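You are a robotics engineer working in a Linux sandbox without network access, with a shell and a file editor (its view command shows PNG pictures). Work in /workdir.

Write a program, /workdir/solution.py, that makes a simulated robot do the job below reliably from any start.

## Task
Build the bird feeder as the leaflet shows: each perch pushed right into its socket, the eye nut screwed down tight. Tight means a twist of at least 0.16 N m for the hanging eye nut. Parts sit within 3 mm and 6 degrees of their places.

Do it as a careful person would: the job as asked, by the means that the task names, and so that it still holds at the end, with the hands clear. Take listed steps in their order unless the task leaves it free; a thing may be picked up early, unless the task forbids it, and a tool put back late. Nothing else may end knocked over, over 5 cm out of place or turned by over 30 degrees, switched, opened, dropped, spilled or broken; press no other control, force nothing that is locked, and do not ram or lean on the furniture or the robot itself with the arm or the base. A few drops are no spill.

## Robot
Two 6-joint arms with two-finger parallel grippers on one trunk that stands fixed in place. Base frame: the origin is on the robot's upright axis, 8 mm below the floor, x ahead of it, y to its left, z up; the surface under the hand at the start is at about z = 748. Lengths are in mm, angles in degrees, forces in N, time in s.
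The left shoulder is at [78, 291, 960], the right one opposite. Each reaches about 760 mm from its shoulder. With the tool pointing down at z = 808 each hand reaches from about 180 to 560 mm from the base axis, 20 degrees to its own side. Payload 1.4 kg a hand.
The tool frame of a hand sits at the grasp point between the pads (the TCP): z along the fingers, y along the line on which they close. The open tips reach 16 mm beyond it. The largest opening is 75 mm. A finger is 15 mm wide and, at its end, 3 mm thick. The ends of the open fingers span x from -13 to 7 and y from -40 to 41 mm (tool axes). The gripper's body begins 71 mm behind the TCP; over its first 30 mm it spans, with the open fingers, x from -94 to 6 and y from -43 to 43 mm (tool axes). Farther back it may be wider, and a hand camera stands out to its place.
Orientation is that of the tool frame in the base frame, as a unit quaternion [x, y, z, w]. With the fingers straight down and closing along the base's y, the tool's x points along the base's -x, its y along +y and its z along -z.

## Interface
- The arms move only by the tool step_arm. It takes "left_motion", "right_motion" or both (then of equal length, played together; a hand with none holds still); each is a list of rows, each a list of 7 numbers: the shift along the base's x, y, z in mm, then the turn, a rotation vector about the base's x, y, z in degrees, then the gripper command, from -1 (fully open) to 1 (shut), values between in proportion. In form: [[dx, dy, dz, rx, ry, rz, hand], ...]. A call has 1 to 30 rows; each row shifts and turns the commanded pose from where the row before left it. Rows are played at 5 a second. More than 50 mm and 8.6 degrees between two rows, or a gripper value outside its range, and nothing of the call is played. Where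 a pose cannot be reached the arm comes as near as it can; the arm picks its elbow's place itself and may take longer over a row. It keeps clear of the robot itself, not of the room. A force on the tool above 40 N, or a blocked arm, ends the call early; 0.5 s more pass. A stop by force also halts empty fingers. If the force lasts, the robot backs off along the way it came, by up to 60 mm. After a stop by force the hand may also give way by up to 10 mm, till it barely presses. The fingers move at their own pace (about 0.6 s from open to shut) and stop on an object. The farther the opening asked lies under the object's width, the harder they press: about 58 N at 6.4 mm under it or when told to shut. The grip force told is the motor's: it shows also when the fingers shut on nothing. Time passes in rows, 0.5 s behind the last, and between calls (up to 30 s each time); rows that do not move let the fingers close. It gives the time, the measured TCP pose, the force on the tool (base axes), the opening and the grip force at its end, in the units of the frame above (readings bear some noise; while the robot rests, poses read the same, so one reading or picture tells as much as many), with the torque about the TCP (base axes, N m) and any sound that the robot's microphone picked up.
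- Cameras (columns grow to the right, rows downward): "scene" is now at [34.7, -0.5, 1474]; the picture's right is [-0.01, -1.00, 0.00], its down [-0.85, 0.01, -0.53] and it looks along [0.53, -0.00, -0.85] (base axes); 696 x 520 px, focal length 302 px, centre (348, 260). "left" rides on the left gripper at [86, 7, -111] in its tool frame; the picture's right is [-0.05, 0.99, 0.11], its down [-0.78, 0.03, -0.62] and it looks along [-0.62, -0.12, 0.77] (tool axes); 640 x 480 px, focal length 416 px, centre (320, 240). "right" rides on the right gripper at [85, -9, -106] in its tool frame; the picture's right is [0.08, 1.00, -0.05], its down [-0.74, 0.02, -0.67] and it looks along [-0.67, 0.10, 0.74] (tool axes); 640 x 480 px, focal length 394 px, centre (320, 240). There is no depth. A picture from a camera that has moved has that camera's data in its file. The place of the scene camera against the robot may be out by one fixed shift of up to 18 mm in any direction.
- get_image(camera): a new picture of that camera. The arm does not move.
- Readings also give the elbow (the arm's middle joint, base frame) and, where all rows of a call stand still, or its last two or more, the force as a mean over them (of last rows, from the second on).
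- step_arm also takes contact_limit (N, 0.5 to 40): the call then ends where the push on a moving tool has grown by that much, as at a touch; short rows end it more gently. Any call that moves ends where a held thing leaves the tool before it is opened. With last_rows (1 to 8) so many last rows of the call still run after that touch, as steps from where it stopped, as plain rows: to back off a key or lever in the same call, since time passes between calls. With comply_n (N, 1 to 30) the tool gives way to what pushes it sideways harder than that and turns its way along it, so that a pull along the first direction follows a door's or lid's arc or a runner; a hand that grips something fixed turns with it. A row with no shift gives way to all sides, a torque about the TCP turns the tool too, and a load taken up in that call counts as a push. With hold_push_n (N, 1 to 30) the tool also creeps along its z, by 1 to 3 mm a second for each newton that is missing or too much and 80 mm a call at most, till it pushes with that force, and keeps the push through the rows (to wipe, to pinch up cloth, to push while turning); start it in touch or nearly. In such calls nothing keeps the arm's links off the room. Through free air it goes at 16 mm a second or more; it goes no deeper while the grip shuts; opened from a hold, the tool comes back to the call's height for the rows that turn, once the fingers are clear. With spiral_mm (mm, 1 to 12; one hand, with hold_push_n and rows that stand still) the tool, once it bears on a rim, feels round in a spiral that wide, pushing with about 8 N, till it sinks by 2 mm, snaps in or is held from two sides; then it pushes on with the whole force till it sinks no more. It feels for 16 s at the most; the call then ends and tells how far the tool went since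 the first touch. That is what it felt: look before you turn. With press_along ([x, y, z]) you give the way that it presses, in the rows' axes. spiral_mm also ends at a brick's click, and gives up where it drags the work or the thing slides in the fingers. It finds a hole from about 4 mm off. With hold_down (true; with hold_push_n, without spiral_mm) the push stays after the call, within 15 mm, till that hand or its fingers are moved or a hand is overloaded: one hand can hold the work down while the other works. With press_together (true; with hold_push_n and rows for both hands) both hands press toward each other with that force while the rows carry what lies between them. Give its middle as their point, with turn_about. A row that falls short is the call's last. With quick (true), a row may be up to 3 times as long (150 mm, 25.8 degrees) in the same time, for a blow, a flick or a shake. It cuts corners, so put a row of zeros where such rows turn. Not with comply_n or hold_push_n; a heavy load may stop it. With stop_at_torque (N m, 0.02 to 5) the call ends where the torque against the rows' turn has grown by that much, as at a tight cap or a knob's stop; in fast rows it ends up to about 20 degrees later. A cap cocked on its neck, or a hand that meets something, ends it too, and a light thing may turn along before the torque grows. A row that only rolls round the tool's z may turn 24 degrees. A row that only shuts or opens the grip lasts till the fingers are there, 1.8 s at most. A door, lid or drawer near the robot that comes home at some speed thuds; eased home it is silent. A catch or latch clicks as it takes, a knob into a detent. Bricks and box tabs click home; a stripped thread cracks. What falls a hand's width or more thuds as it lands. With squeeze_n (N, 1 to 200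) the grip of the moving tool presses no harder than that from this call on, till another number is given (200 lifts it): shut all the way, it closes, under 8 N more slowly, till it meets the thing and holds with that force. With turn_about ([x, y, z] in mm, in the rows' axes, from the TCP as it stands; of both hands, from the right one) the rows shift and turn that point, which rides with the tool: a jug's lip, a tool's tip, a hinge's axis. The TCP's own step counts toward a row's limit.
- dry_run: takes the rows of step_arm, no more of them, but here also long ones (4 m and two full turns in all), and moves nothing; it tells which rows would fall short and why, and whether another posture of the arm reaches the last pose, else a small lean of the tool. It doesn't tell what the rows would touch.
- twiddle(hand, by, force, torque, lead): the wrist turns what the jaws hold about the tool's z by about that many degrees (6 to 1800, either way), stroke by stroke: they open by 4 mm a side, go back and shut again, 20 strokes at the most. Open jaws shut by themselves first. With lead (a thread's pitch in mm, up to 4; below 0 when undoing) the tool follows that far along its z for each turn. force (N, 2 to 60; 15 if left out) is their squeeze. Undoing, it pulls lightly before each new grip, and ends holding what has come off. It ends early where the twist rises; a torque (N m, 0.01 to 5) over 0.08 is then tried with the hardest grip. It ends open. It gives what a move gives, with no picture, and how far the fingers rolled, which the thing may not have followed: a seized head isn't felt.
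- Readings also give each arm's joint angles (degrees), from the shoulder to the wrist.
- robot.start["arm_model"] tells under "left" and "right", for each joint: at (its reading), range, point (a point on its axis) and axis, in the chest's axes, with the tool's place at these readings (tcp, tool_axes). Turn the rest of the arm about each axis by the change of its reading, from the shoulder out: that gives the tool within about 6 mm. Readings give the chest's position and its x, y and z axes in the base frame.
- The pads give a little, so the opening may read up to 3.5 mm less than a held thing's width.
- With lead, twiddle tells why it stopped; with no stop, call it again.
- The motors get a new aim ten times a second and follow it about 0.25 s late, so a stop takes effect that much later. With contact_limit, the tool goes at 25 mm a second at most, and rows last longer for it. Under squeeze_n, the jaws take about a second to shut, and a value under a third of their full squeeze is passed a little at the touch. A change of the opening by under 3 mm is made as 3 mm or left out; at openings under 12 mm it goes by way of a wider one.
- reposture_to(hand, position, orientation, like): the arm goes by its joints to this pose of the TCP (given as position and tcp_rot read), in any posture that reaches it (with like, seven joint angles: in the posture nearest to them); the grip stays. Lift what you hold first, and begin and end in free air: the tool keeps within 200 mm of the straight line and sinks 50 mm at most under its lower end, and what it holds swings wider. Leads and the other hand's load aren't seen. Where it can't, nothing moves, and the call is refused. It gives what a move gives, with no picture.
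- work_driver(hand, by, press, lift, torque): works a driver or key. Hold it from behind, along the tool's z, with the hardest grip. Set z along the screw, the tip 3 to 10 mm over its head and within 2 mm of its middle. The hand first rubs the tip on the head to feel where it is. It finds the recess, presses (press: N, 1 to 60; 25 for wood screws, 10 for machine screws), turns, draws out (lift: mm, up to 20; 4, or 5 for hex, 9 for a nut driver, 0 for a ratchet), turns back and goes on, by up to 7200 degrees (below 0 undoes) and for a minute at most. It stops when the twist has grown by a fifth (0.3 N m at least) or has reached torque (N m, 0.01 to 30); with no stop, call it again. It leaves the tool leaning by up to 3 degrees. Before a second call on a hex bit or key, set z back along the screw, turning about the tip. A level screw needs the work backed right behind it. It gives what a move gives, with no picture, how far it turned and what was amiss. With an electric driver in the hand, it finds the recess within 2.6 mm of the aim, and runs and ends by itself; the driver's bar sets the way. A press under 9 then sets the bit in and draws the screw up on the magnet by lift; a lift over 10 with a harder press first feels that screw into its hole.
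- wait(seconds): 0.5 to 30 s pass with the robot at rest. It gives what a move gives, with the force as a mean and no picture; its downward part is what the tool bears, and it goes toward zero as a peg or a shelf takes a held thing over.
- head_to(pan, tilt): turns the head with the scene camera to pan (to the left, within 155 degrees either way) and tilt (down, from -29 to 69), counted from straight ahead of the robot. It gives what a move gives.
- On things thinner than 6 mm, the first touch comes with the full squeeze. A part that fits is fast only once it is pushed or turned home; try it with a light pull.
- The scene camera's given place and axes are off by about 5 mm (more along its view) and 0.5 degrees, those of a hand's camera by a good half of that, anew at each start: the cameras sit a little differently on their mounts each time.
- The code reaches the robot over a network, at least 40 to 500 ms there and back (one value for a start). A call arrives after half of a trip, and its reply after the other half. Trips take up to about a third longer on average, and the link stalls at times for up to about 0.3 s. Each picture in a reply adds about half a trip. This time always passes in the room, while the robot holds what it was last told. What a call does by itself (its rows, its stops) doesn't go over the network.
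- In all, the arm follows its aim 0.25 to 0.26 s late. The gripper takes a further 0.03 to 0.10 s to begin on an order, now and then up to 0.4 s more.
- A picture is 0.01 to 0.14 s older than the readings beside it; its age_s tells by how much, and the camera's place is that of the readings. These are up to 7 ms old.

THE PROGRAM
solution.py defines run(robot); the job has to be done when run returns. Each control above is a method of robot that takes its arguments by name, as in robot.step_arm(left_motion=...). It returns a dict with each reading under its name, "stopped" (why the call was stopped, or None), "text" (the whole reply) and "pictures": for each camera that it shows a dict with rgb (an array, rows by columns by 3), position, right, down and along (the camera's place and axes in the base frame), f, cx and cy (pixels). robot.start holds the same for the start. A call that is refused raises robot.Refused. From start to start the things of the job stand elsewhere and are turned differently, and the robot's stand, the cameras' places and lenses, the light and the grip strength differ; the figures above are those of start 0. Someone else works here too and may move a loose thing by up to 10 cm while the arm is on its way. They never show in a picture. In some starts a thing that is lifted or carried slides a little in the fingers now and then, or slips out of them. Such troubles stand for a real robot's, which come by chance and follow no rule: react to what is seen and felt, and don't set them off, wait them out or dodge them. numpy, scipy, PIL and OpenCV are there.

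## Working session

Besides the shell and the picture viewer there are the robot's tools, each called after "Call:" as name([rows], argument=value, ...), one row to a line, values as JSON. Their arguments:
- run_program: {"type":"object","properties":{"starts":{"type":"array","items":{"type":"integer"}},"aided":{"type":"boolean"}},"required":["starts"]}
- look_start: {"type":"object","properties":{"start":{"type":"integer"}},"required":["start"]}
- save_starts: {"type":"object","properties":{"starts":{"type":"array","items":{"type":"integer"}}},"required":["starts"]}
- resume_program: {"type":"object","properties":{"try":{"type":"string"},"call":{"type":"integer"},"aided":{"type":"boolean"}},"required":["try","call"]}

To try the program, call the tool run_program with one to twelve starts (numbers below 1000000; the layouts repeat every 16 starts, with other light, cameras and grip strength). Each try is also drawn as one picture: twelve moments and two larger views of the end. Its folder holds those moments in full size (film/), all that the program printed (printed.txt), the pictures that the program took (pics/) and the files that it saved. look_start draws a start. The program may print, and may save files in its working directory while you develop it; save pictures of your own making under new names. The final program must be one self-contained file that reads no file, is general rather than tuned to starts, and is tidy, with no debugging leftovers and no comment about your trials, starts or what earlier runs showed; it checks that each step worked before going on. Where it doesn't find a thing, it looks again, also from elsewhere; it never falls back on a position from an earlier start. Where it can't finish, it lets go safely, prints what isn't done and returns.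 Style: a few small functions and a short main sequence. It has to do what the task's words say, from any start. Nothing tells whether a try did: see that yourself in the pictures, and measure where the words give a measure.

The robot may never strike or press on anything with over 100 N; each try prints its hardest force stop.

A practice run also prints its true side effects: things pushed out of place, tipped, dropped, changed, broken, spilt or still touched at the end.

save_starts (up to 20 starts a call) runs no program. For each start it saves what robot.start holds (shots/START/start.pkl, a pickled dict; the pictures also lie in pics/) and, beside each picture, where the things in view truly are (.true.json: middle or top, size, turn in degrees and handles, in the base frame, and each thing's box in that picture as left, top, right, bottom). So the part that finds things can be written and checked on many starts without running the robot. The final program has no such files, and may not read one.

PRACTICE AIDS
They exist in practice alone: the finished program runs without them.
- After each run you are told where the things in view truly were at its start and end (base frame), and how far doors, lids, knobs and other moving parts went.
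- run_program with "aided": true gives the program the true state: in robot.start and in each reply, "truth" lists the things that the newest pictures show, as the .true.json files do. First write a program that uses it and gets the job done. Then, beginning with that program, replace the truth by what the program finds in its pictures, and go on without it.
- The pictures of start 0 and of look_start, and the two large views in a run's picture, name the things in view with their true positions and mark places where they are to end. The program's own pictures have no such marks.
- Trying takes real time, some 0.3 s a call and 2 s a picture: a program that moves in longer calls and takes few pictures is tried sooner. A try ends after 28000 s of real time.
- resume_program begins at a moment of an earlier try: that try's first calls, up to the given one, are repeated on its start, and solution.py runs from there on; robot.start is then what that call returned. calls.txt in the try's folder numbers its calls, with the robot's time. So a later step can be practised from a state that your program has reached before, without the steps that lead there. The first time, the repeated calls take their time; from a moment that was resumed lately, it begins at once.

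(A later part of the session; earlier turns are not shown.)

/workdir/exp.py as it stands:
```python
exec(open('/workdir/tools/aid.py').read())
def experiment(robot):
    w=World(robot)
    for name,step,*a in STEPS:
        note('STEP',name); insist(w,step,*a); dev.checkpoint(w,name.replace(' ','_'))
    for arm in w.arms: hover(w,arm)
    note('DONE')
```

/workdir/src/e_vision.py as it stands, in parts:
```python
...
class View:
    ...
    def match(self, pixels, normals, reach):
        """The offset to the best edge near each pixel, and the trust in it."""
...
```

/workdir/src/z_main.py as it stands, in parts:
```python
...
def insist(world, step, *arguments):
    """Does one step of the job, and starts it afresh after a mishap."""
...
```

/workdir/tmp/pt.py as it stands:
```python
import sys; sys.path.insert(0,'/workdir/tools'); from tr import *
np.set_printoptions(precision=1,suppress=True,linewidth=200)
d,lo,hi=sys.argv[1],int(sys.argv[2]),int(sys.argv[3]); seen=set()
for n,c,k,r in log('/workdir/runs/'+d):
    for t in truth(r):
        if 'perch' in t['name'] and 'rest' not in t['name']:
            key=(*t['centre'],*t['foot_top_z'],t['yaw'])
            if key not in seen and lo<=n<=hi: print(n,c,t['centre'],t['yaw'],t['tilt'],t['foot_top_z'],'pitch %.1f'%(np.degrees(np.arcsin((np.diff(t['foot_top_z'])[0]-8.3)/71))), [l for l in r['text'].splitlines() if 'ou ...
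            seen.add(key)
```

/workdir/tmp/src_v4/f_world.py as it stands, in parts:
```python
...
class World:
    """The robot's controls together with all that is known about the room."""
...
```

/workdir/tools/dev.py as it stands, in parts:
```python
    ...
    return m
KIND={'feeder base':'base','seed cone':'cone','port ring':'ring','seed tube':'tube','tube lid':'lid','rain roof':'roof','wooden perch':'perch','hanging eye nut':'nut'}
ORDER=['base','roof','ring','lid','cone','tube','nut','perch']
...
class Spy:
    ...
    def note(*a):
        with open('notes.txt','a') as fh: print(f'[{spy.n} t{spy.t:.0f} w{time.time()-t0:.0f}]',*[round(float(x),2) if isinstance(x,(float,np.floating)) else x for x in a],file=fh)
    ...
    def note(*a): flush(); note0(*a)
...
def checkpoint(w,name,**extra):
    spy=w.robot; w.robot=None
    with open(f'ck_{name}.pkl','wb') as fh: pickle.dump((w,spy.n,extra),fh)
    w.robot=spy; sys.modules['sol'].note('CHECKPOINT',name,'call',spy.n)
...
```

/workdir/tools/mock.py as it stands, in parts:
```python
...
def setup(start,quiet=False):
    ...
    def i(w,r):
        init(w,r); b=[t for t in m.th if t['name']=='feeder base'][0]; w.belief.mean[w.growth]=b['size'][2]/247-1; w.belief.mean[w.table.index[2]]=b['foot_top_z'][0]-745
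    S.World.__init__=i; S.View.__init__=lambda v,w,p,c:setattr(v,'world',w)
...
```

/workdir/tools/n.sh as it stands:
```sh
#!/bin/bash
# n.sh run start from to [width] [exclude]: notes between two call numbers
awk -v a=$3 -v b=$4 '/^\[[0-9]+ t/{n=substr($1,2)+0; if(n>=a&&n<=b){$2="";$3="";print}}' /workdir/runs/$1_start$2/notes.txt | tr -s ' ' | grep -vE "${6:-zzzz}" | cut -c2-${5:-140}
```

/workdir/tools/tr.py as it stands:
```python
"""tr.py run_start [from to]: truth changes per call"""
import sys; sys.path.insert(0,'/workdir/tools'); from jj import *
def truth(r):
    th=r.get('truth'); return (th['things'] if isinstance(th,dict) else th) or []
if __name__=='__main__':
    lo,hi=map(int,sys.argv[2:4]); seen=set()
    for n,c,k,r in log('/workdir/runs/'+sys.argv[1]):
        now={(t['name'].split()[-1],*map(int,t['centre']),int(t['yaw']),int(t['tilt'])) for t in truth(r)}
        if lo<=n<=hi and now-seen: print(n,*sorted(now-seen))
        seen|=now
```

View /workdir/tmp/m.png

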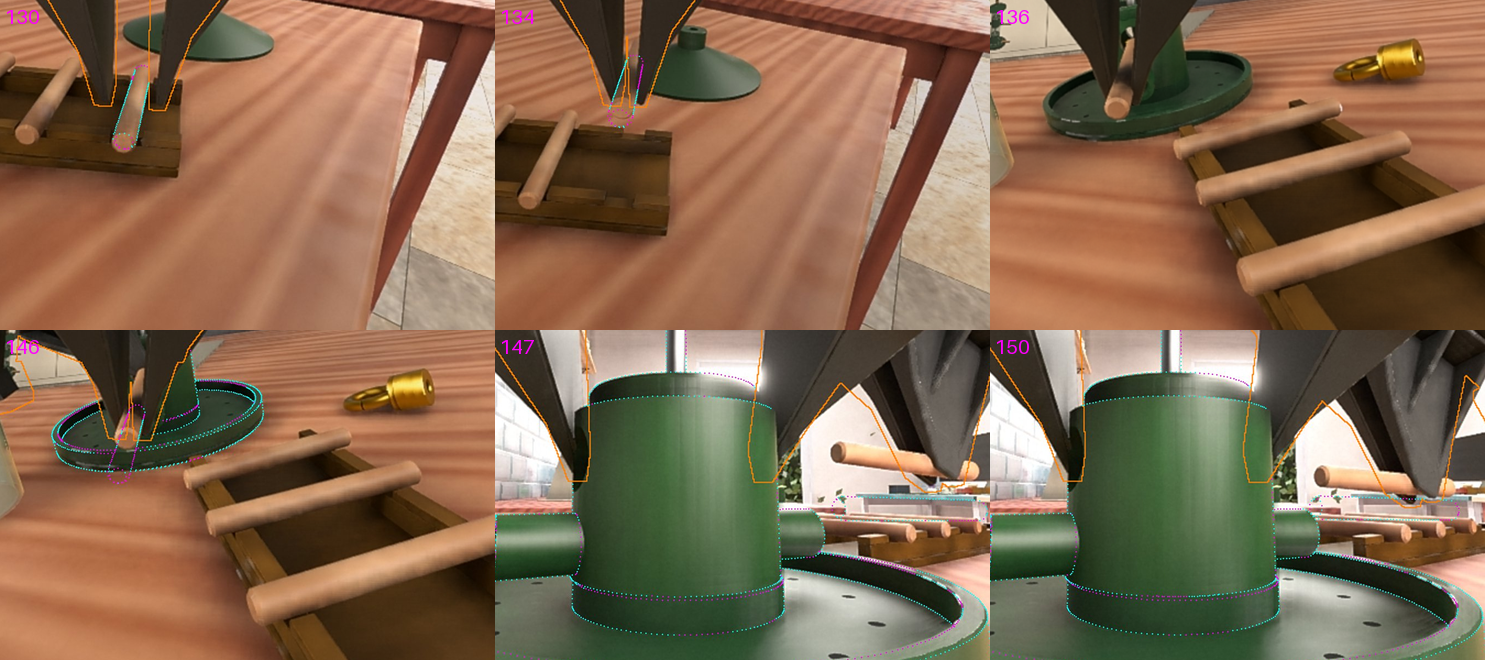

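```bash
cd /workdir && cat > tmp/snd.py <<'E'
import sys,glob,re; sys.path.insert(0,'/workdir/tools'); from tr import *
from collections import Counter
C=Counter(); K=Counter()
for d in sorted(glob.glob('/workdir/runs/0[23]*_start*')):
    try: L=log(d)
    except Exception: continue
    for n,c,k,r in L:
        for key in r: K[key]+=1
        for l in r['text'].splitlines():
            if not re.match(r'(t|left_\w+|right_\w+|left_joint angles|right_joint angles|chest \w+|head pan, tilt):',l) and 'pics/' not in l: C[re.sub(r'-?[\d.]+','#',l)[:170]]+=1
for l,c in C.most_common(25): print(c,l)
print(K.keys())
E
python3 tmp/snd.py; for s in 0 3 9 15; do tail -n 3 runs/032_start$s/printed.txt | cut -c1-300; done; python3 tmp/pt.py 032_start3 160 220 | cut -c1-100
```

```text
1811 left joints allow a turn about the tool's z of: [#, #]
1349 right joints allow a turn about the tool's z of: [#, #]
1187 taken
215 left_mean force: [#, #, #]
215 right_mean force: [#, #, #]
29 every row is in reach
3 left hand out of reach, approached as far as the arm can: row # (row #: the arm would meet the other arm; short by # mm and # degrees)
3 left hand out of reach, approached as far as the arm can: row # (row #: the arm would meet the robot's body; short by # mm and # degrees)
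3 hardest press of base, trunk or arm so far: # N
3 stops so far: #
2 stopped in row # (left hand): the force on the tool changed by as much as was asked; the commanded pose now lies on the row's line, as far along as the tool got
2 right hand out of reach, approached as far as the arm can: row # (row #: the arm would meet the other arm; short by # mm and # degrees)
2 left hand would fall short: row # (row #: the arm would meet the other arm; short by # mm and # degrees; another posture of the arm reaches the last pose)
1 stopped in row # (right hand): the held thing left the tool; the commanded pose is now the measured one
1 the left forearm leant on something, up to # N
1 stopped in row # (left hand): the arm was blocked (forearm on the robot's body); the commanded pose is now the measured one
1 right hand would fall short: row # (row #: the arm would meet the other arm; short by # mm and # degrees; another posture of the arm reaches the last pose)
dict_keys(['stopped', 'text', 't', 'left_position', 'left_tcp_rot', 'left_contact_force', 'left_torque', 'left_grip_width', 'left_gripper_force', 'left_joint angles', 'left_elbow', 'right_position', 'right_tcp_rot', 'right_contact_force', 'right_torque', 'right_grip_width', 'right_gripper_force', 'right_joint angles', 'right_elbow', "right joints allow a turn about the tool's z of", 'chest position', 'chest axes', 'head pan, tilt', 'pictures', 'taken', "left joints allow a turn about the tool's z of", 'left_mean force', 'right_mean force', 'truth', 'stopped in row 1 (left hand)', 'left hand out of reach, approached as far as the arm can', 'right hand out of reach, approached as far as the arm can', 'stopped in row 6 (right hand)', 'the left forearm leant on something, up to 34 N', 'hardest press of base, trunk or arm so far',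 'stops so far', 'stopped in row 12 (left hand)', 'every row is in reach', 'left hand would fall short', 'right hand would fall short'])
Refused: row 26 steps farther than a row can; nothing moved
sol.Trouble: there is no way to shift the perch
ValueError: max() iterable argument is empty
ValueError: max() iterable argument is empty
160 step_arm [501.0, 136.0, 770.0] -71.0 17 [765.0, 775.0] pitch 1.4 []
161 step_arm [504.0, 129.0, 770.0] -71.0 16 [764.0, 776.0] pitch 3.0 []
162 step_arm [503.0, 130.0, 770.0] -71.0 16 [764.0, 776.0] pitch 3.0 []
163 get_image [504.0, 130.0, 770.0] -71.0 16 [764.0, 776.0] pitch 3.0 []
167 step_arm [506.0, 119.0, 770.0] -71.0 16 [765.0, 776.0] pitch 2.2 []
169 step_arm [507.0, 119.0, 770.0] -71.0 16 [765.0, 775.0] pitch 1.4 []
170 step_arm [507.0, 120.0, 770.0] -71.0 17 [765.0, 776.0] pitch 2.2 []
171 step_arm [507.0, 120.0, 768.0] -72.0 23 [761.0, 776.0] pitch 5.4 []
183 step_arm [528.0, -131.0, 764.0] -91.0 1 [760.0, 769.0] pitch 0.6 []
184 step_arm [527.0, -131.0, 807.0] -91.0 0 [803.0, 811.0] pitch -0.2 []
186 step_arm [565.0, -49.0, 788.0] -72.0 15 [783.0, 793.0] pitch 1.4 []
194 step_arm [505.0, 119.0, 768.0] -70.0 23 [761.0, 776.0] pitch 5.4 []
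197 step_arm [558.0, -35.0, 769.0] -71.0 14 [764.0, 774.0] pitch 1.4 []
198 get_image [557.0, -36.0, 768.0] -71.0 14 [763.0, 773.0] pitch 1.4 []
200 step_arm [505.0, 118.0, 768.0] -70.0 23 [761.0, 776.0] pitch 5.4 []
200 step_arm [554.0, -27.0, 770.0] -71.0 15 [765.0, 775.0] pitch 1.4 []
203 step_arm [553.0, -19.0, 770.0] -71.0 15 [765.0, 775.0] pitch 1.4 []
204 step_arm [552.0, -13.0, 769.0] -71.0 16 [763.0, 775.0] pitch 3.0 []
209 step_arm [550.0, -10.0, 769.0] -70.0 16 [763.0, 775.0] pitch 3.0 []
210 step_arm [549.0, -9.0, 770.0] -72.0 15 [764.0, 775.0] pitch 2.2 []
212 step_arm [549.0, -9.0, 770.0] -72.0 15 [765.0, 775.0] pitch 1.4 []
214 step_arm [550.0, -9.0, 768.0] -70.0 10 [762.0, 775.0] pitch 3.8 []
```

```bash
cd /workdir && cat > tools/fin.py <<'E'
"""fin.py run: final true state of each try (aided runs)"""
import sys,glob; sys.path.insert(0,'/workdir/tools'); from tr import *
for d in sorted(glob.glob(f'/workdir/runs/{sys.argv[1]}*')):
    L=log(d); T=[truth(r) for n,c,k,r in L if len(truth(r))>8]
    if not T: continue
    th=T[-1]; b=[t for t in th if t['name']=='feeder base']
    if not b: continue
    b=b[0]; s=b['size'][2]/247; z0=b['foot_top_z'][0]; out=[]
    for t in sorted(th,key=lambda t:t['centre'][2]):
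        if t['name']=='wooden perch':
            v=np.subtract(t['centre'],b['centre'])[:2]; r=np.hypot(*v)
            if r<90: out.append('short %.1f z %.1f dz %.0f yaw %.0f'%(r-63.2*s,(t['centre'][2]-z0)/s,np.diff(t['foot_top_z'])[0],t['yaw']))
    print(d[-12:],'s %.3f'%s,' | '.join(out))
E
python3 tools/fin.py 032; python3 tools/fin.py 02; python3 tools/fin.py 01; python3 tmp/pt.py 032_start9 150 170 | cut -c1-100;  python3 tmp/pt.py 032_start0 150 215 | cut -c1-100
```

```text
s/032_start0 s 1.000 short 1.0 z 20.0 dz 12 yaw 93 | short 0.9 z 20.0 dz 14 yaw 93 | short 1.1 z 114.0 dz 15 yaw 95 | short 1.0 z 114.0 dz 15 yaw -86
/032_start15 s 1.049 short 2.0 z 16.2 dz 27 yaw -149 | short 1.5 z 19.1 dz 15 yaw -150 | short 0.6 z 20.0 dz 15 yaw -148 | short 1.3 z 113.5 dz 15 yaw 30
s/032_start3 s 1.045 short 5.5 z 18.2 dz 17 yaw -147 | short 2.2 z 19.1 dz 14 yaw -148
s/032_start9 s 0.988 short 0.4 z 19.2 dz 11 yaw -80 | short 0.2 z 19.2 dz 15 yaw -81 | short 0.4 z 113.4 dz 14 yaw -80 | short 0.5 z 113.4 dz 13 yaw -80
150 step_arm [619.0, -145.0, 768.0] -81.0 35 [763.0, 773.0] pitch 1.4 []
151 step_arm [617.0, -136.0, 768.0] -80.0 35 [762.0, 774.0] pitch 3.0 []
156 step_arm [617.0, -135.0, 768.0] -80.0 35 [762.0, 774.0] pitch 3.0 []
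157 step_arm [616.0, -130.0, 768.0] -81.0 34 [762.0, 773.0] pitch 2.2 []
161 step_arm [616.0, -130.0, 766.0] -80.0 45 [759.0, 774.0] pitch 5.4 []
159 step_arm [493.0, -63.0, 771.0] 89.0 22 [765.0, 776.0] pitch 2.2 []
160 get_image [493.0, -63.0, 770.0] 89.0 22 [765.0, 775.0] pitch 1.4 []
162 step_arm [490.0, -54.0, 768.0] 90.0 22 [763.0, 774.0] pitch 2.2 []
165 step_arm [491.0, -57.0, 767.0] 90.0 22 [762.0, 773.0] pitch 2.2 []
166 step_arm [492.0, -58.0, 768.0] 90.0 22 [763.0, 774.0] pitch 2.2 []
169 step_arm [492.0, -49.0, 769.0] 90.0 22 [764.0, 774.0] pitch 1.4 []
170 step_arm [492.0, -48.0, 770.0] 90.0 22 [765.0, 775.0] pitch 1.4 []
171 step_arm [491.0, -39.0, 769.0] 91.0 23 [764.0, 775.0] pitch 2.2 []
172 step_arm [491.0, -39.0, 770.0] 91.0 23 [764.0, 775.0] pitch 2.2 []
177 step_arm [490.0, -32.0, 770.0] 90.0 22 [765.0, 775.0] pitch 1.4 []
180 step_arm [490.0, -32.0, 769.0] 90.0 22 [764.0, 774.0] pitch 1.4 []
181 step_arm [490.0, -33.0, 768.0] 89.0 23 [761.0, 775.0] pitch 4.6 []
209 step_arm [253.0, -51.0, 765.0] 52.0 0 [761.0, 769.0] pitch -0.2 []
210 step_arm [252.0, -49.0, 809.0] 52.0 0 [805.0, 813.0] pitch -0.2 []
212 step_arm [526.0, 114.0, 827.0] 88.0 11 [818.0, 835.0] pitch 7.0 []
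213 step_arm [495.0, 134.0, 793.0] 89.0 3 [787.0, 799.0] pitch 3.0 []
215 step_arm [494.0, 135.0, 793.0] 89.0 3 [787.0, 799.0] pitch 3.0 []Traceback (most recent call last):
  File "/workdir/tools/fin.py", line 4, in <module>
    L=log(d); T=[truth(r) for n,c,k,r in L if len(truth(r))>8]
  File "/workdir/tools/jj.py", line 6, in log
    with open(d+'/log.pkl','rb') as f:
         ~~~~^^^^^^^^^^^^^^^^^^^
FileNotFoundError: [Errno 2] No such file or directory: '/workdir/runs/020_start3/log.pkl'
Traceback (most recent call last):
  File "/workdir/tools/fin.py", line 4, in <module>
    L=log(d); T=[truth(r) for n,c,k,r in L if len(truth(r))>8]
                              ^^^^^^^
ValueError: too many values to unpack (expected 4)
```

```bash
cd /workdir && ls runs | tr '\n' ' '; ls tmp/exp* ; grep -il "push" runs/0[012]*/notes.txt runs/0[012]*/printed.txt 2>/dev/null
```

```text
002_start1 003_start3 004_start3 005_start3 006_start3 007_start10 007_start3 007_start4 008_start3 010_start3 011_start3 012_start3 013_start3 014_start3 015_start3 016_start3 017_start3 017_start4 018_start3 019_start3 020_start3 021_start3 022_start3 023_start3 024_start3 025_start3 026_start3 027_start0 027_start1 027_start10 027_start11 027_start2 027_start3 027_start4 027_start5 027_start6 027_start7 027_start8 027_start9 028_start3 029_start0 029_start15 029_start3 029_start9 030_start0 030_start3 031_start0 031_start3 032_start0 032_start15 032_start3 032_start9 tmp/exp_full.py
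runs/029_start15/notes.txt
runs/029_start3/notes.txt
```

```bash
cd /workdir && for r in 010 011 012 013 014 015 016 018 019 020 021 022; do echo "== $r: $(ls runs/${r}_start3 | grep -v -E 'jpg|png' | tr '\n' ' ')"; cat runs/${r}_start3/notes.txt runs/${r}_start3/printed.txt 2>/dev/null | grep -v -E "look[0-9]" | tail -n 4 | cut -c1-160; done
```

```text
== 010: calls.txt log.pkl notes.txt printed.txt solution.py 
dither [ 0.1  -0.88 -0.05 -0.08  0.11 -0.4 ]
dither [-0.9  -0.58  1.65  0.18 -0.06  0.02]
dither [ 0.    0.32 -2.55 -0.06  0.26  0.1 ]
wait [0. 0. 0.]
== 011: calls.txt log.pkl notes.txt printed.txt solution.py 
desc 3 [[-0.1, 0.3, 4.2], [0.1, 0.2, 3.8], [0.3, 0.2, 2.8], [0.2, 0.2, 2.3], [0.1, 0.1, 1.6], [-0.2, 0.6, 0.3], [-0.1, 0.0, 0.1], [-0.3, 0.0, -0.4]]
desc 3 [[-0.1, 0.4, 2.2], [0.5, 0.3, 3.1], [0.0, 0.3, 2.6], [0.2, 0.0, 1.1], [0.6, 0.5, 1.7], [0.6, 0.4, 1.1], [1.1, 0.3, 1.4], [0.9, 0.0, 1.1]]
desc 1.5 [[0.6, 0.3, 4.0], [0.1, 0.1, 2.8], [0.2, 0.5, 2.3], [0.4, 0.6, 1.4], [0.5, 0.7, 1.3], [0.2, 0.3, -0.2], [0.1, 0.3, -0.7], [0.1, 0.5, -0.7]]
desc 1.5 [[0.4, 0.4, 2.3], [0.3, 0.7, 1.8], [0.4, 0.5, 1.6], [0.4, 0.6, 0.9], [0.4, 0.2, 0.4], [0.4, 1.0, 0.1], [0.4, 0.5, 0.2], [0.7, 0.2, 0.8]]
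== 012: calls.txt ck_cone.pkl ck_done.pkl ck_hover.pkl ck_survey.pkl log.pkl notes.txt printed.txt solution.py 
[59 t74 w83] end [-2.18  0.96 -1.97 -0.37  0.28 -0.12] [-1.3, 1.3, 2.2]
[60 t74 w83]   look left base:0.77/4 cone:0.25/2
[63 t77 w86]   look left base:0.83/1 lid:0.94/5 cone:0.93/1 nut:0.94/5 perch:0.85/3 perch:0.85/1 perch:0.86/1
[63 t77 w86] CHECKPOINT done call 63
== 013: calls.txt ck_lid.pkl ck_ring1.pkl ck_ring2.pkl ck_roof.pkl ck_tube1.pkl ck_tube2.pkl log.pkl notes.txt printed.txt solution.py 
[283 t343 w425]   look left base:0.85/0 roof:0.92/5
[284 t343 w426]   look right roof:0.95/2
[284 t343 w426] placed [ 0.07  0.02  4.13 -0.11  0.07 -0.78]
[284 t343 w426] CHECKPOINT roof call 284
== 014: calls.txt ck_lined.pkl ck_one.pkl log.pkl notes.txt printed.txt solution.py 
[154 t178 w95]   look right base:0.44/18 ring:0.56/7 ring:0.49/9 perch:0.74/2
[155 t178 w96]   look left base:0.66/3 roof:0.92/23 ring:0.61/3 lid:0.88/7 nut:0.83/3 perch:0.97/21 perch:0.38/4 perch:0.85/3 perch:0.85/1
[155 t178 w96] end [20.04 -1.86  3.02 -0.63 -1.26  0.75]
[155 t178 w96] CHECKPOINT one call 155
== 015: calls.txt log.pkl notes.txt printed.txt solution.py sysid.pkl 
[0 t0 w0] [array([ -7.15,  13.67, 116.22,  10.08,  22.55,  24.54]), array([  7.15,  13.67, 116.22,  10.08, -22.55, -24.54])]
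== 016: calls.txt log.pkl notes.txt printed.txt solution.py stiff.pkl 
[107 t139 w108]   look left base:0.90/0
[108 t140 w109] 45 [-15.25   7.25   8.68   2.45   5.12  -0.02] [503.79  69.   754.58] [ 0.09 -0.04  1.  ] [-0.3, 0.5, -6.6] [-0.14, -0.19, -0.1]
[109 t146 w117] [-4.7, 2.8, 2.4]
[112 t150 w120]   look left base:0.88/2 nut:0.87/14
== 018: calls.txt ck_engaged.pkl ck_lined.pkl ck_one.pkl log.pkl notes.txt printed.txt solution.py 
[137 t152 w71]   look right base:0.49/12 ring:0.49/7 ring:0.26/3 perch:0.86/4
[138 t152 w72]   look left base:0.46/3 roof:0.56/5 ring:0.38/10 lid:0.73/2 nut:0.55/4 perch:0.38/58 perch:0.55/24 perch:0.61/4 perch:0.63/5
[138 t152 w72] end [17.55 21.19  3.04  0.61 -2.87 -1.19]
[138 t152 w72] CHECKPOINT one call 138
== 019: calls.txt ck_engaged.pkl ck_lined.pkl ck_one.pkl log.pkl notes.txt printed.txt solution.py 
[151 t170 w62]   look right base:0.85/15 ring:0.75/3 ring:0.56/0 tube:0.69/4 perch:0.95/7
[152 t170 w63]   look left base:0.82/0 roof:0.86/3 ring:0.89/3 lid:0.86/3 nut:0.73/3 perch:0.75/2 perch:0.92/7 perch:0.73/2 perch:0.67/1
[152 t170 w63] end [20.75 -0.63 -2.15 -0.53 -3.49  1.18]
[152 t170 w63] CHECKPOINT one call 152
== 020: calls.txt notes.txt printed.txt solution.py 
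    L,R=w.arms; base,cone,ring=w.stack; s=w.scale; end=ex['end']
                                                       ~~^^^^^^^
KeyError: 'end'

== 021: calls.txt log.pkl notes.txt printed.txt solution.py 
    j,h,_,e=viewpoints(w,R,np.array([790,-75,795]),(d,),(15,),obstacles(w,R)); travel(w,R,j[abs(h-10).argmin()]); w.view(R)
                                                                                            ~~~~~~~~~~~~~~~~^^
ValueError: attempt to get argmin of an empty sequence

== 022: calls.txt ck_lined.pkl ck_on.pkl log.pkl notes.txt printed.txt solution.py 
[323 t401 w70] thrust 2 [ 2.64  0.37 -1.22] [ 0.01 -0.02  1.  ] [-3.5, 1.3, 0.3] [('base', [531.0, 53.0, 877.0], 102.0, 0), (' nut', [532.0, 52.0, 1027.0], 114.
chest axes: [[1.0, 0.0, 0.0], [0.0, 1.0, 0.0], [0.0, 0.0, 1.0]]
head pan, tilt: [2.9, 48.3]
[323 t401 w70] CHECKPOINT on call 323
```

View /workdir/start0/pics/000_scene.png

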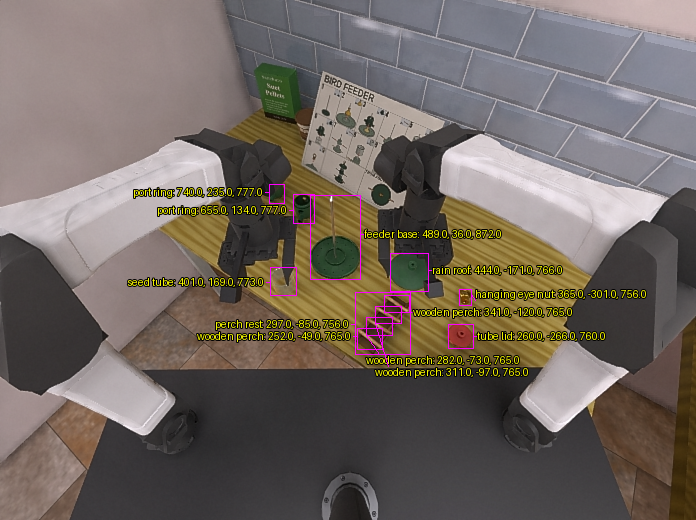

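```bash
cd /workdir && grep -v "look" runs/019_start3/notes.txt | cut -c1-260 | tail -n 22; grep -v "look" runs/021_start3/notes.txt | cut -c1-300 | head -n 24; cat runs/021_start3/calls.txt | tail -n 22 | cut -c1-150
```

```text
[114 t145 w21] line up 0 gap 5.47 [-3.54 -0.29 -3.67] False
[115 t146 w22] line up 0 gap 7.58 [-0.89 -0.07 -2.39] False
[116 t147 w23] line up 0 gap 10.36 [-3.17 -0.26 -2.64] False
[117 t148 w24] line up 0 gap 13.84 [1.77 0.15 1.47] False
[118 t149 w25] line up 0 gap 7.3 [-1.65 -0.14  0.92] False
[119 t150 w26] line up 0 gap 6.08 [ 0.8   0.07 -1.16] False
[120 t151 w27] line up 0 gap 7.18 [-0.98 -0.08 -0.6 ] False
[122 t151 w28] line up 0 gap 8.27 [-1.22 -0.1  -0.24] True
[123 t153 w29] line up 0 gap 9.15 [3.14 0.26 5.  ] False
[124 t154 w30] line up 0 gap 8.12 [-0.23 -0.02 -0.42] False
[126 t154 w32] line up 0 gap 8.08 [-0.83 -0.07 -0.75] True
[126 t154 w32] CHECKPOINT lined call 126
[129 t155 w35] in thrust tip [ 2.53  0.26 -1.62] [-0.44 -0.31  1.49] base [531.21  53.53 741.37] ring [-0.37 -0.4   0.87  0.61  0.08 -0.61] [10.2, 1.6, -1.1] t: 155.3 []
[132 t157 w39] in 0 tip [4.68 0.63 0.71] [-0.45  0.35  0.49] base [531.75  53.24 741.51] ring [-0.27 -0.37  0.93  0.54  0.09 -1.01] [-2.3, -1.9, -0.5] t: 157.0 []
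[135 t159 w42] in 1 tip [11.09  1.05  0.1 ] [-0.23 -0.34  1.56] base [531.34  53.73 741.51] ring [-0.24 -0.27  0.96  0.37  0.17 -1.88] [-5.5, -2.2, -0.2] t: 158.7 []
[135 t159 w42] CHECKPOINT engaged call 135
[138 t160 w46] in 2 tip [19.84  1.28 -0.94] [-0.41  0.25  2.45] base [531.68  53.64 741.49] ring [-0.09 -0.02  1.16 -0.19  0.51 -3.72] [5.6, -0.5, -2.3] t: 160.3 []
[141 t162 w49] in 3 tip [20.61  0.99  0.52] [-0.25  0.52 -0.02] base [532.14  53.94 741.64] ring [-0.01  0.03  1.04 -0.08  0.12 -3.38] [5.8, -0.3, -2.8] t: 161.8 []
[144 t163 w53] in 4 tip [19.76  2.16 -0.83] [-0.29  0.68 -1.76] base [531.06  56.17 741.66] ring [ 0.08  0.12  0.98  0.18  0.1  -1.29] [-5.0, -3.1, 0.6] t: 163.4 []
[147 t165 w57] in 5 tip [18.93  0.48 -1.98] [-0.46 -0.6   1.43] base [528.91  61.42 741.59] ring [ 0.36  0.    1.02 -0.    0.36 -2.35] [-7.5, -4.1, -0.5] t: 165.0 []
[152 t170 w63] end [20.75 -0.63 -2.15 -0.53 -3.49  1.18]
[152 t170 w63] CHECKPOINT one call 152
[155 t174 w3] [ 1.05  0.89 -0.09  0.01 -0.21  0.01]
[158 t182 w9] [-0.77  0.3   0.18  0.45  0.1  -0.3 ]
[159 t183 w11] 7.0
[160 t184 w14] 14.5
[161 t186 w17] 4 True closer 2.84 L [-0.6  -1.61  0.77 -0.18  0.05 -0.29] R [-0.88  1.76  1.47 -0.    0.24  0.27] [1.2, 4.3, -0.7] [0.4, -3.6, -0.4] 14.5 7.0 []
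[162 t187 w20] 8 True closer 4.69 L [-1.19 -3.03  1.14 -0.46  0.05 -0.47] R [-1.72  2.05  0.96  0.25  0.29  0.38] [-3.3, 8.2, 1.5] [8.0, -4.7, -0.5] 14.5 7.0 []
[163 t189 w23] 12 True closer 7.43 L [-1.48 -4.23  1.12 -0.54  0.06 -0.65] R [-2.63  3.69  1.5   0.42  0.3   0.83] [2.9, 11.5, 0.2] [1.3, -11.0, -1.9] 14.5 7.0 []
[164 t190 w27] 16 True closer 10.38 L [-2.06 -5.95  1.62 -0.79 -0.06 -0.69] R [-3.55  4.9   1.68  0.58  0.5   0.74] [0.3, 14.6, 0.2] [-2.1, -15.2, -0.6] 14.5 7.0 []
[165 t191 w30] 20 True closer 12.31 L [-2.56 -7.16  1.89 -0.97  0.05 -0.83] R [-4.37  5.61  2.03  0.76  0.62  0.88] [-2.9, 18.7, 1.5] [3.8, -17.5, 0.1] 14.5 7.0 []
[166 t193 w33] 25 True closer 15.27 L [-3.36 -8.56  2.67 -1.08  0.03 -1.08] R [-5.7   7.14  2.19  0.94  0.69  1.17] [-9.4, 21.6, 0.9] [-0.6, -23.4, -0.3] 14.5 7.0 []
[167 t194 w36] 12 True closer 11.89 L [-1.4  -4.02  1.43 -0.54  0.12 -0.5 ] R [-2.57  3.76  1.1   0.41  0.29  0.38] [1.7, 11.6, 1.6] [-8.6, -13.5, -1.1] 14.5 7.0 []
[168 t196 w40] 0 True closer 2.89 L [ 0.5   1.09  0.3  -0.11  0.02  0.26] R [ 0.73 -0.08  0.38 -0.18  0.03 -0.08] [3.8, 0.1, 0.7] [6.4, 1.2, 0.4] 14.5 7.0 []
[170 t196 w42] perch in ring [62.91  0.57 13.81]
[171 t198 w45] -2 True closer -3.94 L [0.62 2.11 0.18 0.02 0.03 0.34] R [ 1.63 -2.99 -0.5  -0.09 -0.07 -0.27] [-3.6, -0.9, 1.9] [5.5, 2.9, 0.9] 14.5 7.0 []
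[172 t199 w48] -4 True closer -13.93 L [ 0.73  3.32 -0.39  0.28 -0.    0.45] R [  1.15 -11.9    0.31  -1.5    0.87  -0.94] [1.3, -2.6, 1.2] [-4.1, -1.5, 1.1] 14.5 7.0 []
[173 t200 w52] -6 True closer -19.69 L [ 1.03  4.23 -0.66  0.53 -0.04  0.55] R [  1.53 -16.78   0.42  -2.12   0.93  -1.36] [-2.1, -3.6, 1.2] [0.2, 2.7, 1.2] 14.5 7.0 []
[174 t202 w55] 0 True closer -8.48 L [-0.38  0.2   0.35 -0.05  0.19  0.09] R [-0.1  -5.09  1.29 -0.78  0.32 -0.38] [1.9, 0.1, 0.1] [2.6, 0.0, -0.9] 14.5 7.0 []
[176 t202 w57] perch in ring [62.9   0.58 13.81]
[182 t209 w66] perch in ring [62.53 -0.12 13.92]
[184 t212 w70] Traceback (most recent call last):
  File "solution.py", line 5, in run
    try: ns['experiment'](dev.rig(S,robot))
         ~~~~~~~~~~~~~~~~^^^^^^^^^^^^^^^^^^
  File "/workdir/exp.py", line 25, in experiment
163 188.7 s step_arm
164 190.1 s step_arm
165 191.4 s step_arm
166 192.8 s step_arm
167 194.3 s step_arm
168 195.7 s step_arm
169 195.8 s get_image
170 196.0 s get_image
171 197.6 s step_arm
172 198.9 s step_arm
173 200.3 s step_arm
174 201.7 s step_arm
175 201.8 s get_image
176 202.0 s get_image
177 203.4 s step_arm
178 205.4 s step_arm
179 206.6 s step_arm
180 208.6 s step_arm
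181 208.6 s get_image
182 208.9 s get_image
183 212.0 s step_arm
184 212.1 s get_image
```

```bash
cd /workdir && python3 - <<'E'
import sys; sys.path.insert(0,'/workdir/tools'); from jj import *
np.set_printoptions(precision=1,suppress=True,linewidth=200)
for e in log('/workdir/runs/021_start3'):
    n,c,k,r=e
    if 160<=n<=180 and c=='step_arm': print(n,{a:(np.sum(b,0)[:6] if 'motion' in a else b) for a,b in k.items()},r['left_position'],r['right_position'],[t['centre'] for t in (r.get('truth') or []) if t['name']=='wooden perch' and abs(t['centre'][1]-55)<90], 'OUT' if 'out of reach' in r['text'] else '')
for s in (9,3):
  for n,c,k,r in log(f'/workdir/runs/032_start{s}'):
    if c=='dry_run' and 'left_motion' in k and 'right_motion' in k and abs(np.sum(k['left_motion'],0)[:3]).max()>45: print(s,n,{a:np.sum(b,0)[:6] for a,b in k.items()},r['text'][:70])
E
```

```text
160 {'left_motion': array([-0.,  0.,  0.,  0.,  0.,  0.]), 'squeeze_n': 58} [526.3, 113.9, 777.9] [531.5, -34.4, 774.2] [] 
161 {'left_motion': array([  1. , -19.9,  14.7,  -4. ,  -1.6,  -2.1]), 'right_motion': array([ 1. , 21. , 17.8,  4.2, -1.8,  2. ])} [525.7, 112.3, 778.7] [530.6, -32.7, 775.8] [] 
162 {'left_motion': array([ -2.2, -18.9,   8.3,  -3.3,  -0.8,  -2.1]), 'right_motion': array([-4.5, 21.2,  9. ,  3.6, -0.7,  2.3])} [525.1, 110.9, 779.1] [529.8, -32.4, 775.3] [] 
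163 {'left_motion': array([ -3.2, -18.5,   8.8,  -3.3,  -0.7,  -2.2]), 'right_motion': array([-5.6, 20.6,  9.5,  3.6, -0.6,  2.4])} [524.8, 109.7, 779.1] [528.9, -30.8, 775.9] [] 
164 {'left_motion': array([ -4.2, -18. ,   9.2,  -3.3,  -0.7,  -2.3]), 'right_motion': array([-6.7, 20. , 10. ,  3.6, -0.5,  2.5])} [524.2, 108.0, 779.6] [528.0, -29.6, 776.1] [] 
165 {'left_motion': array([ -5.1, -17.4,   9.6,  -3.3,  -0.6,  -2.4]), 'right_motion': array([-7.8, 19.2, 10.5,  3.5, -0.5,  2.6])} [523.7, 106.8, 779.9] [527.2, -28.9, 776.5] [] 
166 {'left_motion': array([ -7.7, -20.9,  12.4,  -4. ,  -0.7,  -3.1]), 'right_motion': array([-11.3,  22.9,  13.7,   4.4,  -0.5,   3.4])} [522.9, 105.4, 780.7] [525.9, -27.4, 776.7] [] 
167 {'left_motion': array([ 17.1,  56.4, -31.1,  10.6,   1.9,   7.8]), 'right_motion': array([ 25.8, -62.1, -34.3, -11.5,   1.5,  -8.5])} [524.9, 109.9, 779.4] [529.0, -30.7, 775.4] [] 
168 {'left_motion': array([  6.7,  56.7, -24.9,   9.8,   2.4,   6.4]), 'right_motion': array([ 13.3, -63.4, -26.8, -10.8,   2.1,  -6.8])} [526.8, 115.0, 778.2] [532.2, -34.5, 774.6] [] 
171 {'left_motion': array([ 0.9, 10.8, -3.7,  1.7,  0.5,  1.1]), 'right_motion': array([  2.2, -11.5,  -3.6,  -1.9,   0.3,  -1.3])} [527.5, 117.1, 778.1] [534.1, -37.8, 774.0] [] 
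172 {'left_motion': array([ 0. ,  9.8, -3.6,  1.6,  0.5,  1. ]), 'right_motion': array([  1. , -11.1,  -3.7,  -1.8,   0.4,  -1. ])} [527.6, 118.3, 777.5] [533.4, -46.6, 775.1] [] 
173 {'left_motion': array([-0.2,  9.9, -3.4,  1.6,  0.5,  1. ]), 'right_motion': array([  0.6, -11.2,  -3.6,  -1.8,   0.5,  -1. ])} [527.9, 119.2, 777.2] [533.7, -51.4, 775.2] [] 
174 {'left_motion': array([ -0.1, -29.4,  10.7,  -4.9,  -1.4,  -2.9]), 'right_motion': array([-2.9, 33.2, 11.2,  5.4, -1.3,  3. ])} [526.5, 115.2, 778.3] [532.3, -39.9, 775.9] [] 
177 {'right_motion': array([ 0., -0.,  0., -0.,  0.,  0.])} [526.5, 115.2, 778.4] [535.2, -37.0, 778.9] [] 
178 {'right_motion': array([  5.4, -48. ,  67. ,   0.4,  -1.1,  -0.3])} [526.5, 115.2, 778.3] [540.2, -82.8, 836.6] [] 
179 {'left_motion': array([ 0., -0.,  0., -0., -0., -0.])} [526.6, 115.2, 778.3] [540.3, -82.8, 836.7] [] 
180 {'left_motion': array([ 0.7, 49.8, 58.5, -0.6, -1.1,  0.3])} [522.9, 166.3, 824.0] [540.3, -82.8, 836.7] [] 
9 155 {'right_motion': array([-4.2, 12. ,  2.1,  1.5,  0.4,  1.7]), 'left_motion': array([-34.4,  -0.4, -48.8,   2.8,   7.6,  -2.7])} every row is in reach
9 158 {'right_motion': array([-29.1,  59.2,   5.5,   7.9,   2.8,   8.7]), 'left_motion': array([-45.1, -38. , -24.9,  -2.8,   5.6,  -7.3])} every row is in reach
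9 209 {'left_motion': array([ -3.5, -62.8,  44.7,  -9.5,  -5.9,  -8.2]), 'right_motion': array([-60.8,  36. , -29.5,   1.9,  10.3,   6.9])} left hand would fall short: row 5 (row 5: the arm would meet the other
9 210 {'left_motion': array([ -1.4, -48.2,  35.4,  -7.4,  -4.7,  -6.2]), 'right_motion': array([-40.5,  29.8, -17.1,   1.9,   6.5,   5.5])} every row is in reach
9 338 {'left_motion': array([-21.1, -59. ,  38.1,  -5.8,  -4.5, -11.5]), 'right_motion': array([-56.9,  38.7, -31.6,   2.5,  10.4,   6.6])} left hand would fall short: row 5 (row 5: the arm would meet the other
9 389 {'right_motion': array([-5. , 12.6,  1. ,  0.6,  0.1,  2.6]), 'left_motion': array([-31.6,  -4.5, -49.6,   3. ,   8. ,  -2.8])} every row is in reach
3 168 {'left_motion': array([ 20.4, -46.7,  28.8,  -9.7,  -7.9,  -4. ]), 'right_motion': array([-61.7,  21.6, -27. ,   0.1,   9.5,   6.8])} every row is in reach
```

```bash
cd /workdir && python3 tools/tr.py 032_start15 380 410 | cut -c1-200; tools/n.sh 032 15 386 390 200; cat tools/refit.py; cp -r src tmp/src_v5; cat > tmp/exp_survey.py <<'E'
exec(open('/workdir/tools/aid.py').read())
def experiment(robot):
    w=World(robot)
    for name,step,*a in STEPS[:2]:
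        note('STEP',name); insist(w,step,*a); dev.checkpoint(w,name.replace(' ','_'))
E
cp tmp/exp_survey.py exp.py; du -sh runs; df -h /workdir | tail -1
```

```text
380 ('ring', 543, 191, 879, 30, 0)
381 ('tube', 543, 191, 830, -20, 0)
408 ('perch', 414, 37, 762, 133, 1)
409 ('perch', 413, 35, 805, 133, 1) ('rest', 429, 48, 753, -48, 0)
410 ('perch', 413, 36, 805, 133, 1)
386 look385 left base:.77/6 ring:.93/1
386 look386 right base:.84/4 ring:.54/4 tube:.90/2 ring:.89/6
386 PLACED ring [ 0.26 -0.04 -0.47 0.1 0.04 0.17]
386 CHECKPOINT upper_ring call 386
386 STEP third perch
386 PERCH 0 12.32 right
386 FETCH perch 11.86 right -47.58 16.0
389 look389 right base:.93/1 roof:.91/4 ring:.64/6 nut:.44/2 perch:.97/79 perch:.22/52 perch:.97/95
389 TROUBLE the perch is not where it was
import sys,pickle,glob,cv2,os; sys.path.insert(0,'/workdir/tools'); from jj import *
np.set_printoptions(precision=2,suppress=True,linewidth=200)
def files(d): return [f for f in sorted(glob.glob(d+'/pics/*.png'),key=lambda f:int(os.path.basename(f).split('_')[0])) if '/000_' not in f]
def pictures(d):
    L=[(n,k['camera'],r['pictures'][k['camera']]) for n,c,k,r in log(d) if c=='get_image']
    return [(n,name,dict(p,file=f)) for (n,name,p),f in zip(L,files(d)[-len(L):])]
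def viewof(w,name,p):
    p=dict(p,rgb=cv2.imread(p['file'])[...,::-1].copy())
    arm={a.name:a for a in w.arms}.get(name)
    if arm: arm.follow(S.camera_pose(p)@S.inv(arm.camera_mount))
    else: w.head.nominal=S.camera_pose(p)
    return S.View(w,p,arm.camera if arm else w.head)
921M	runs
/dev/vda        252G  2.6G   79G   4% /
```

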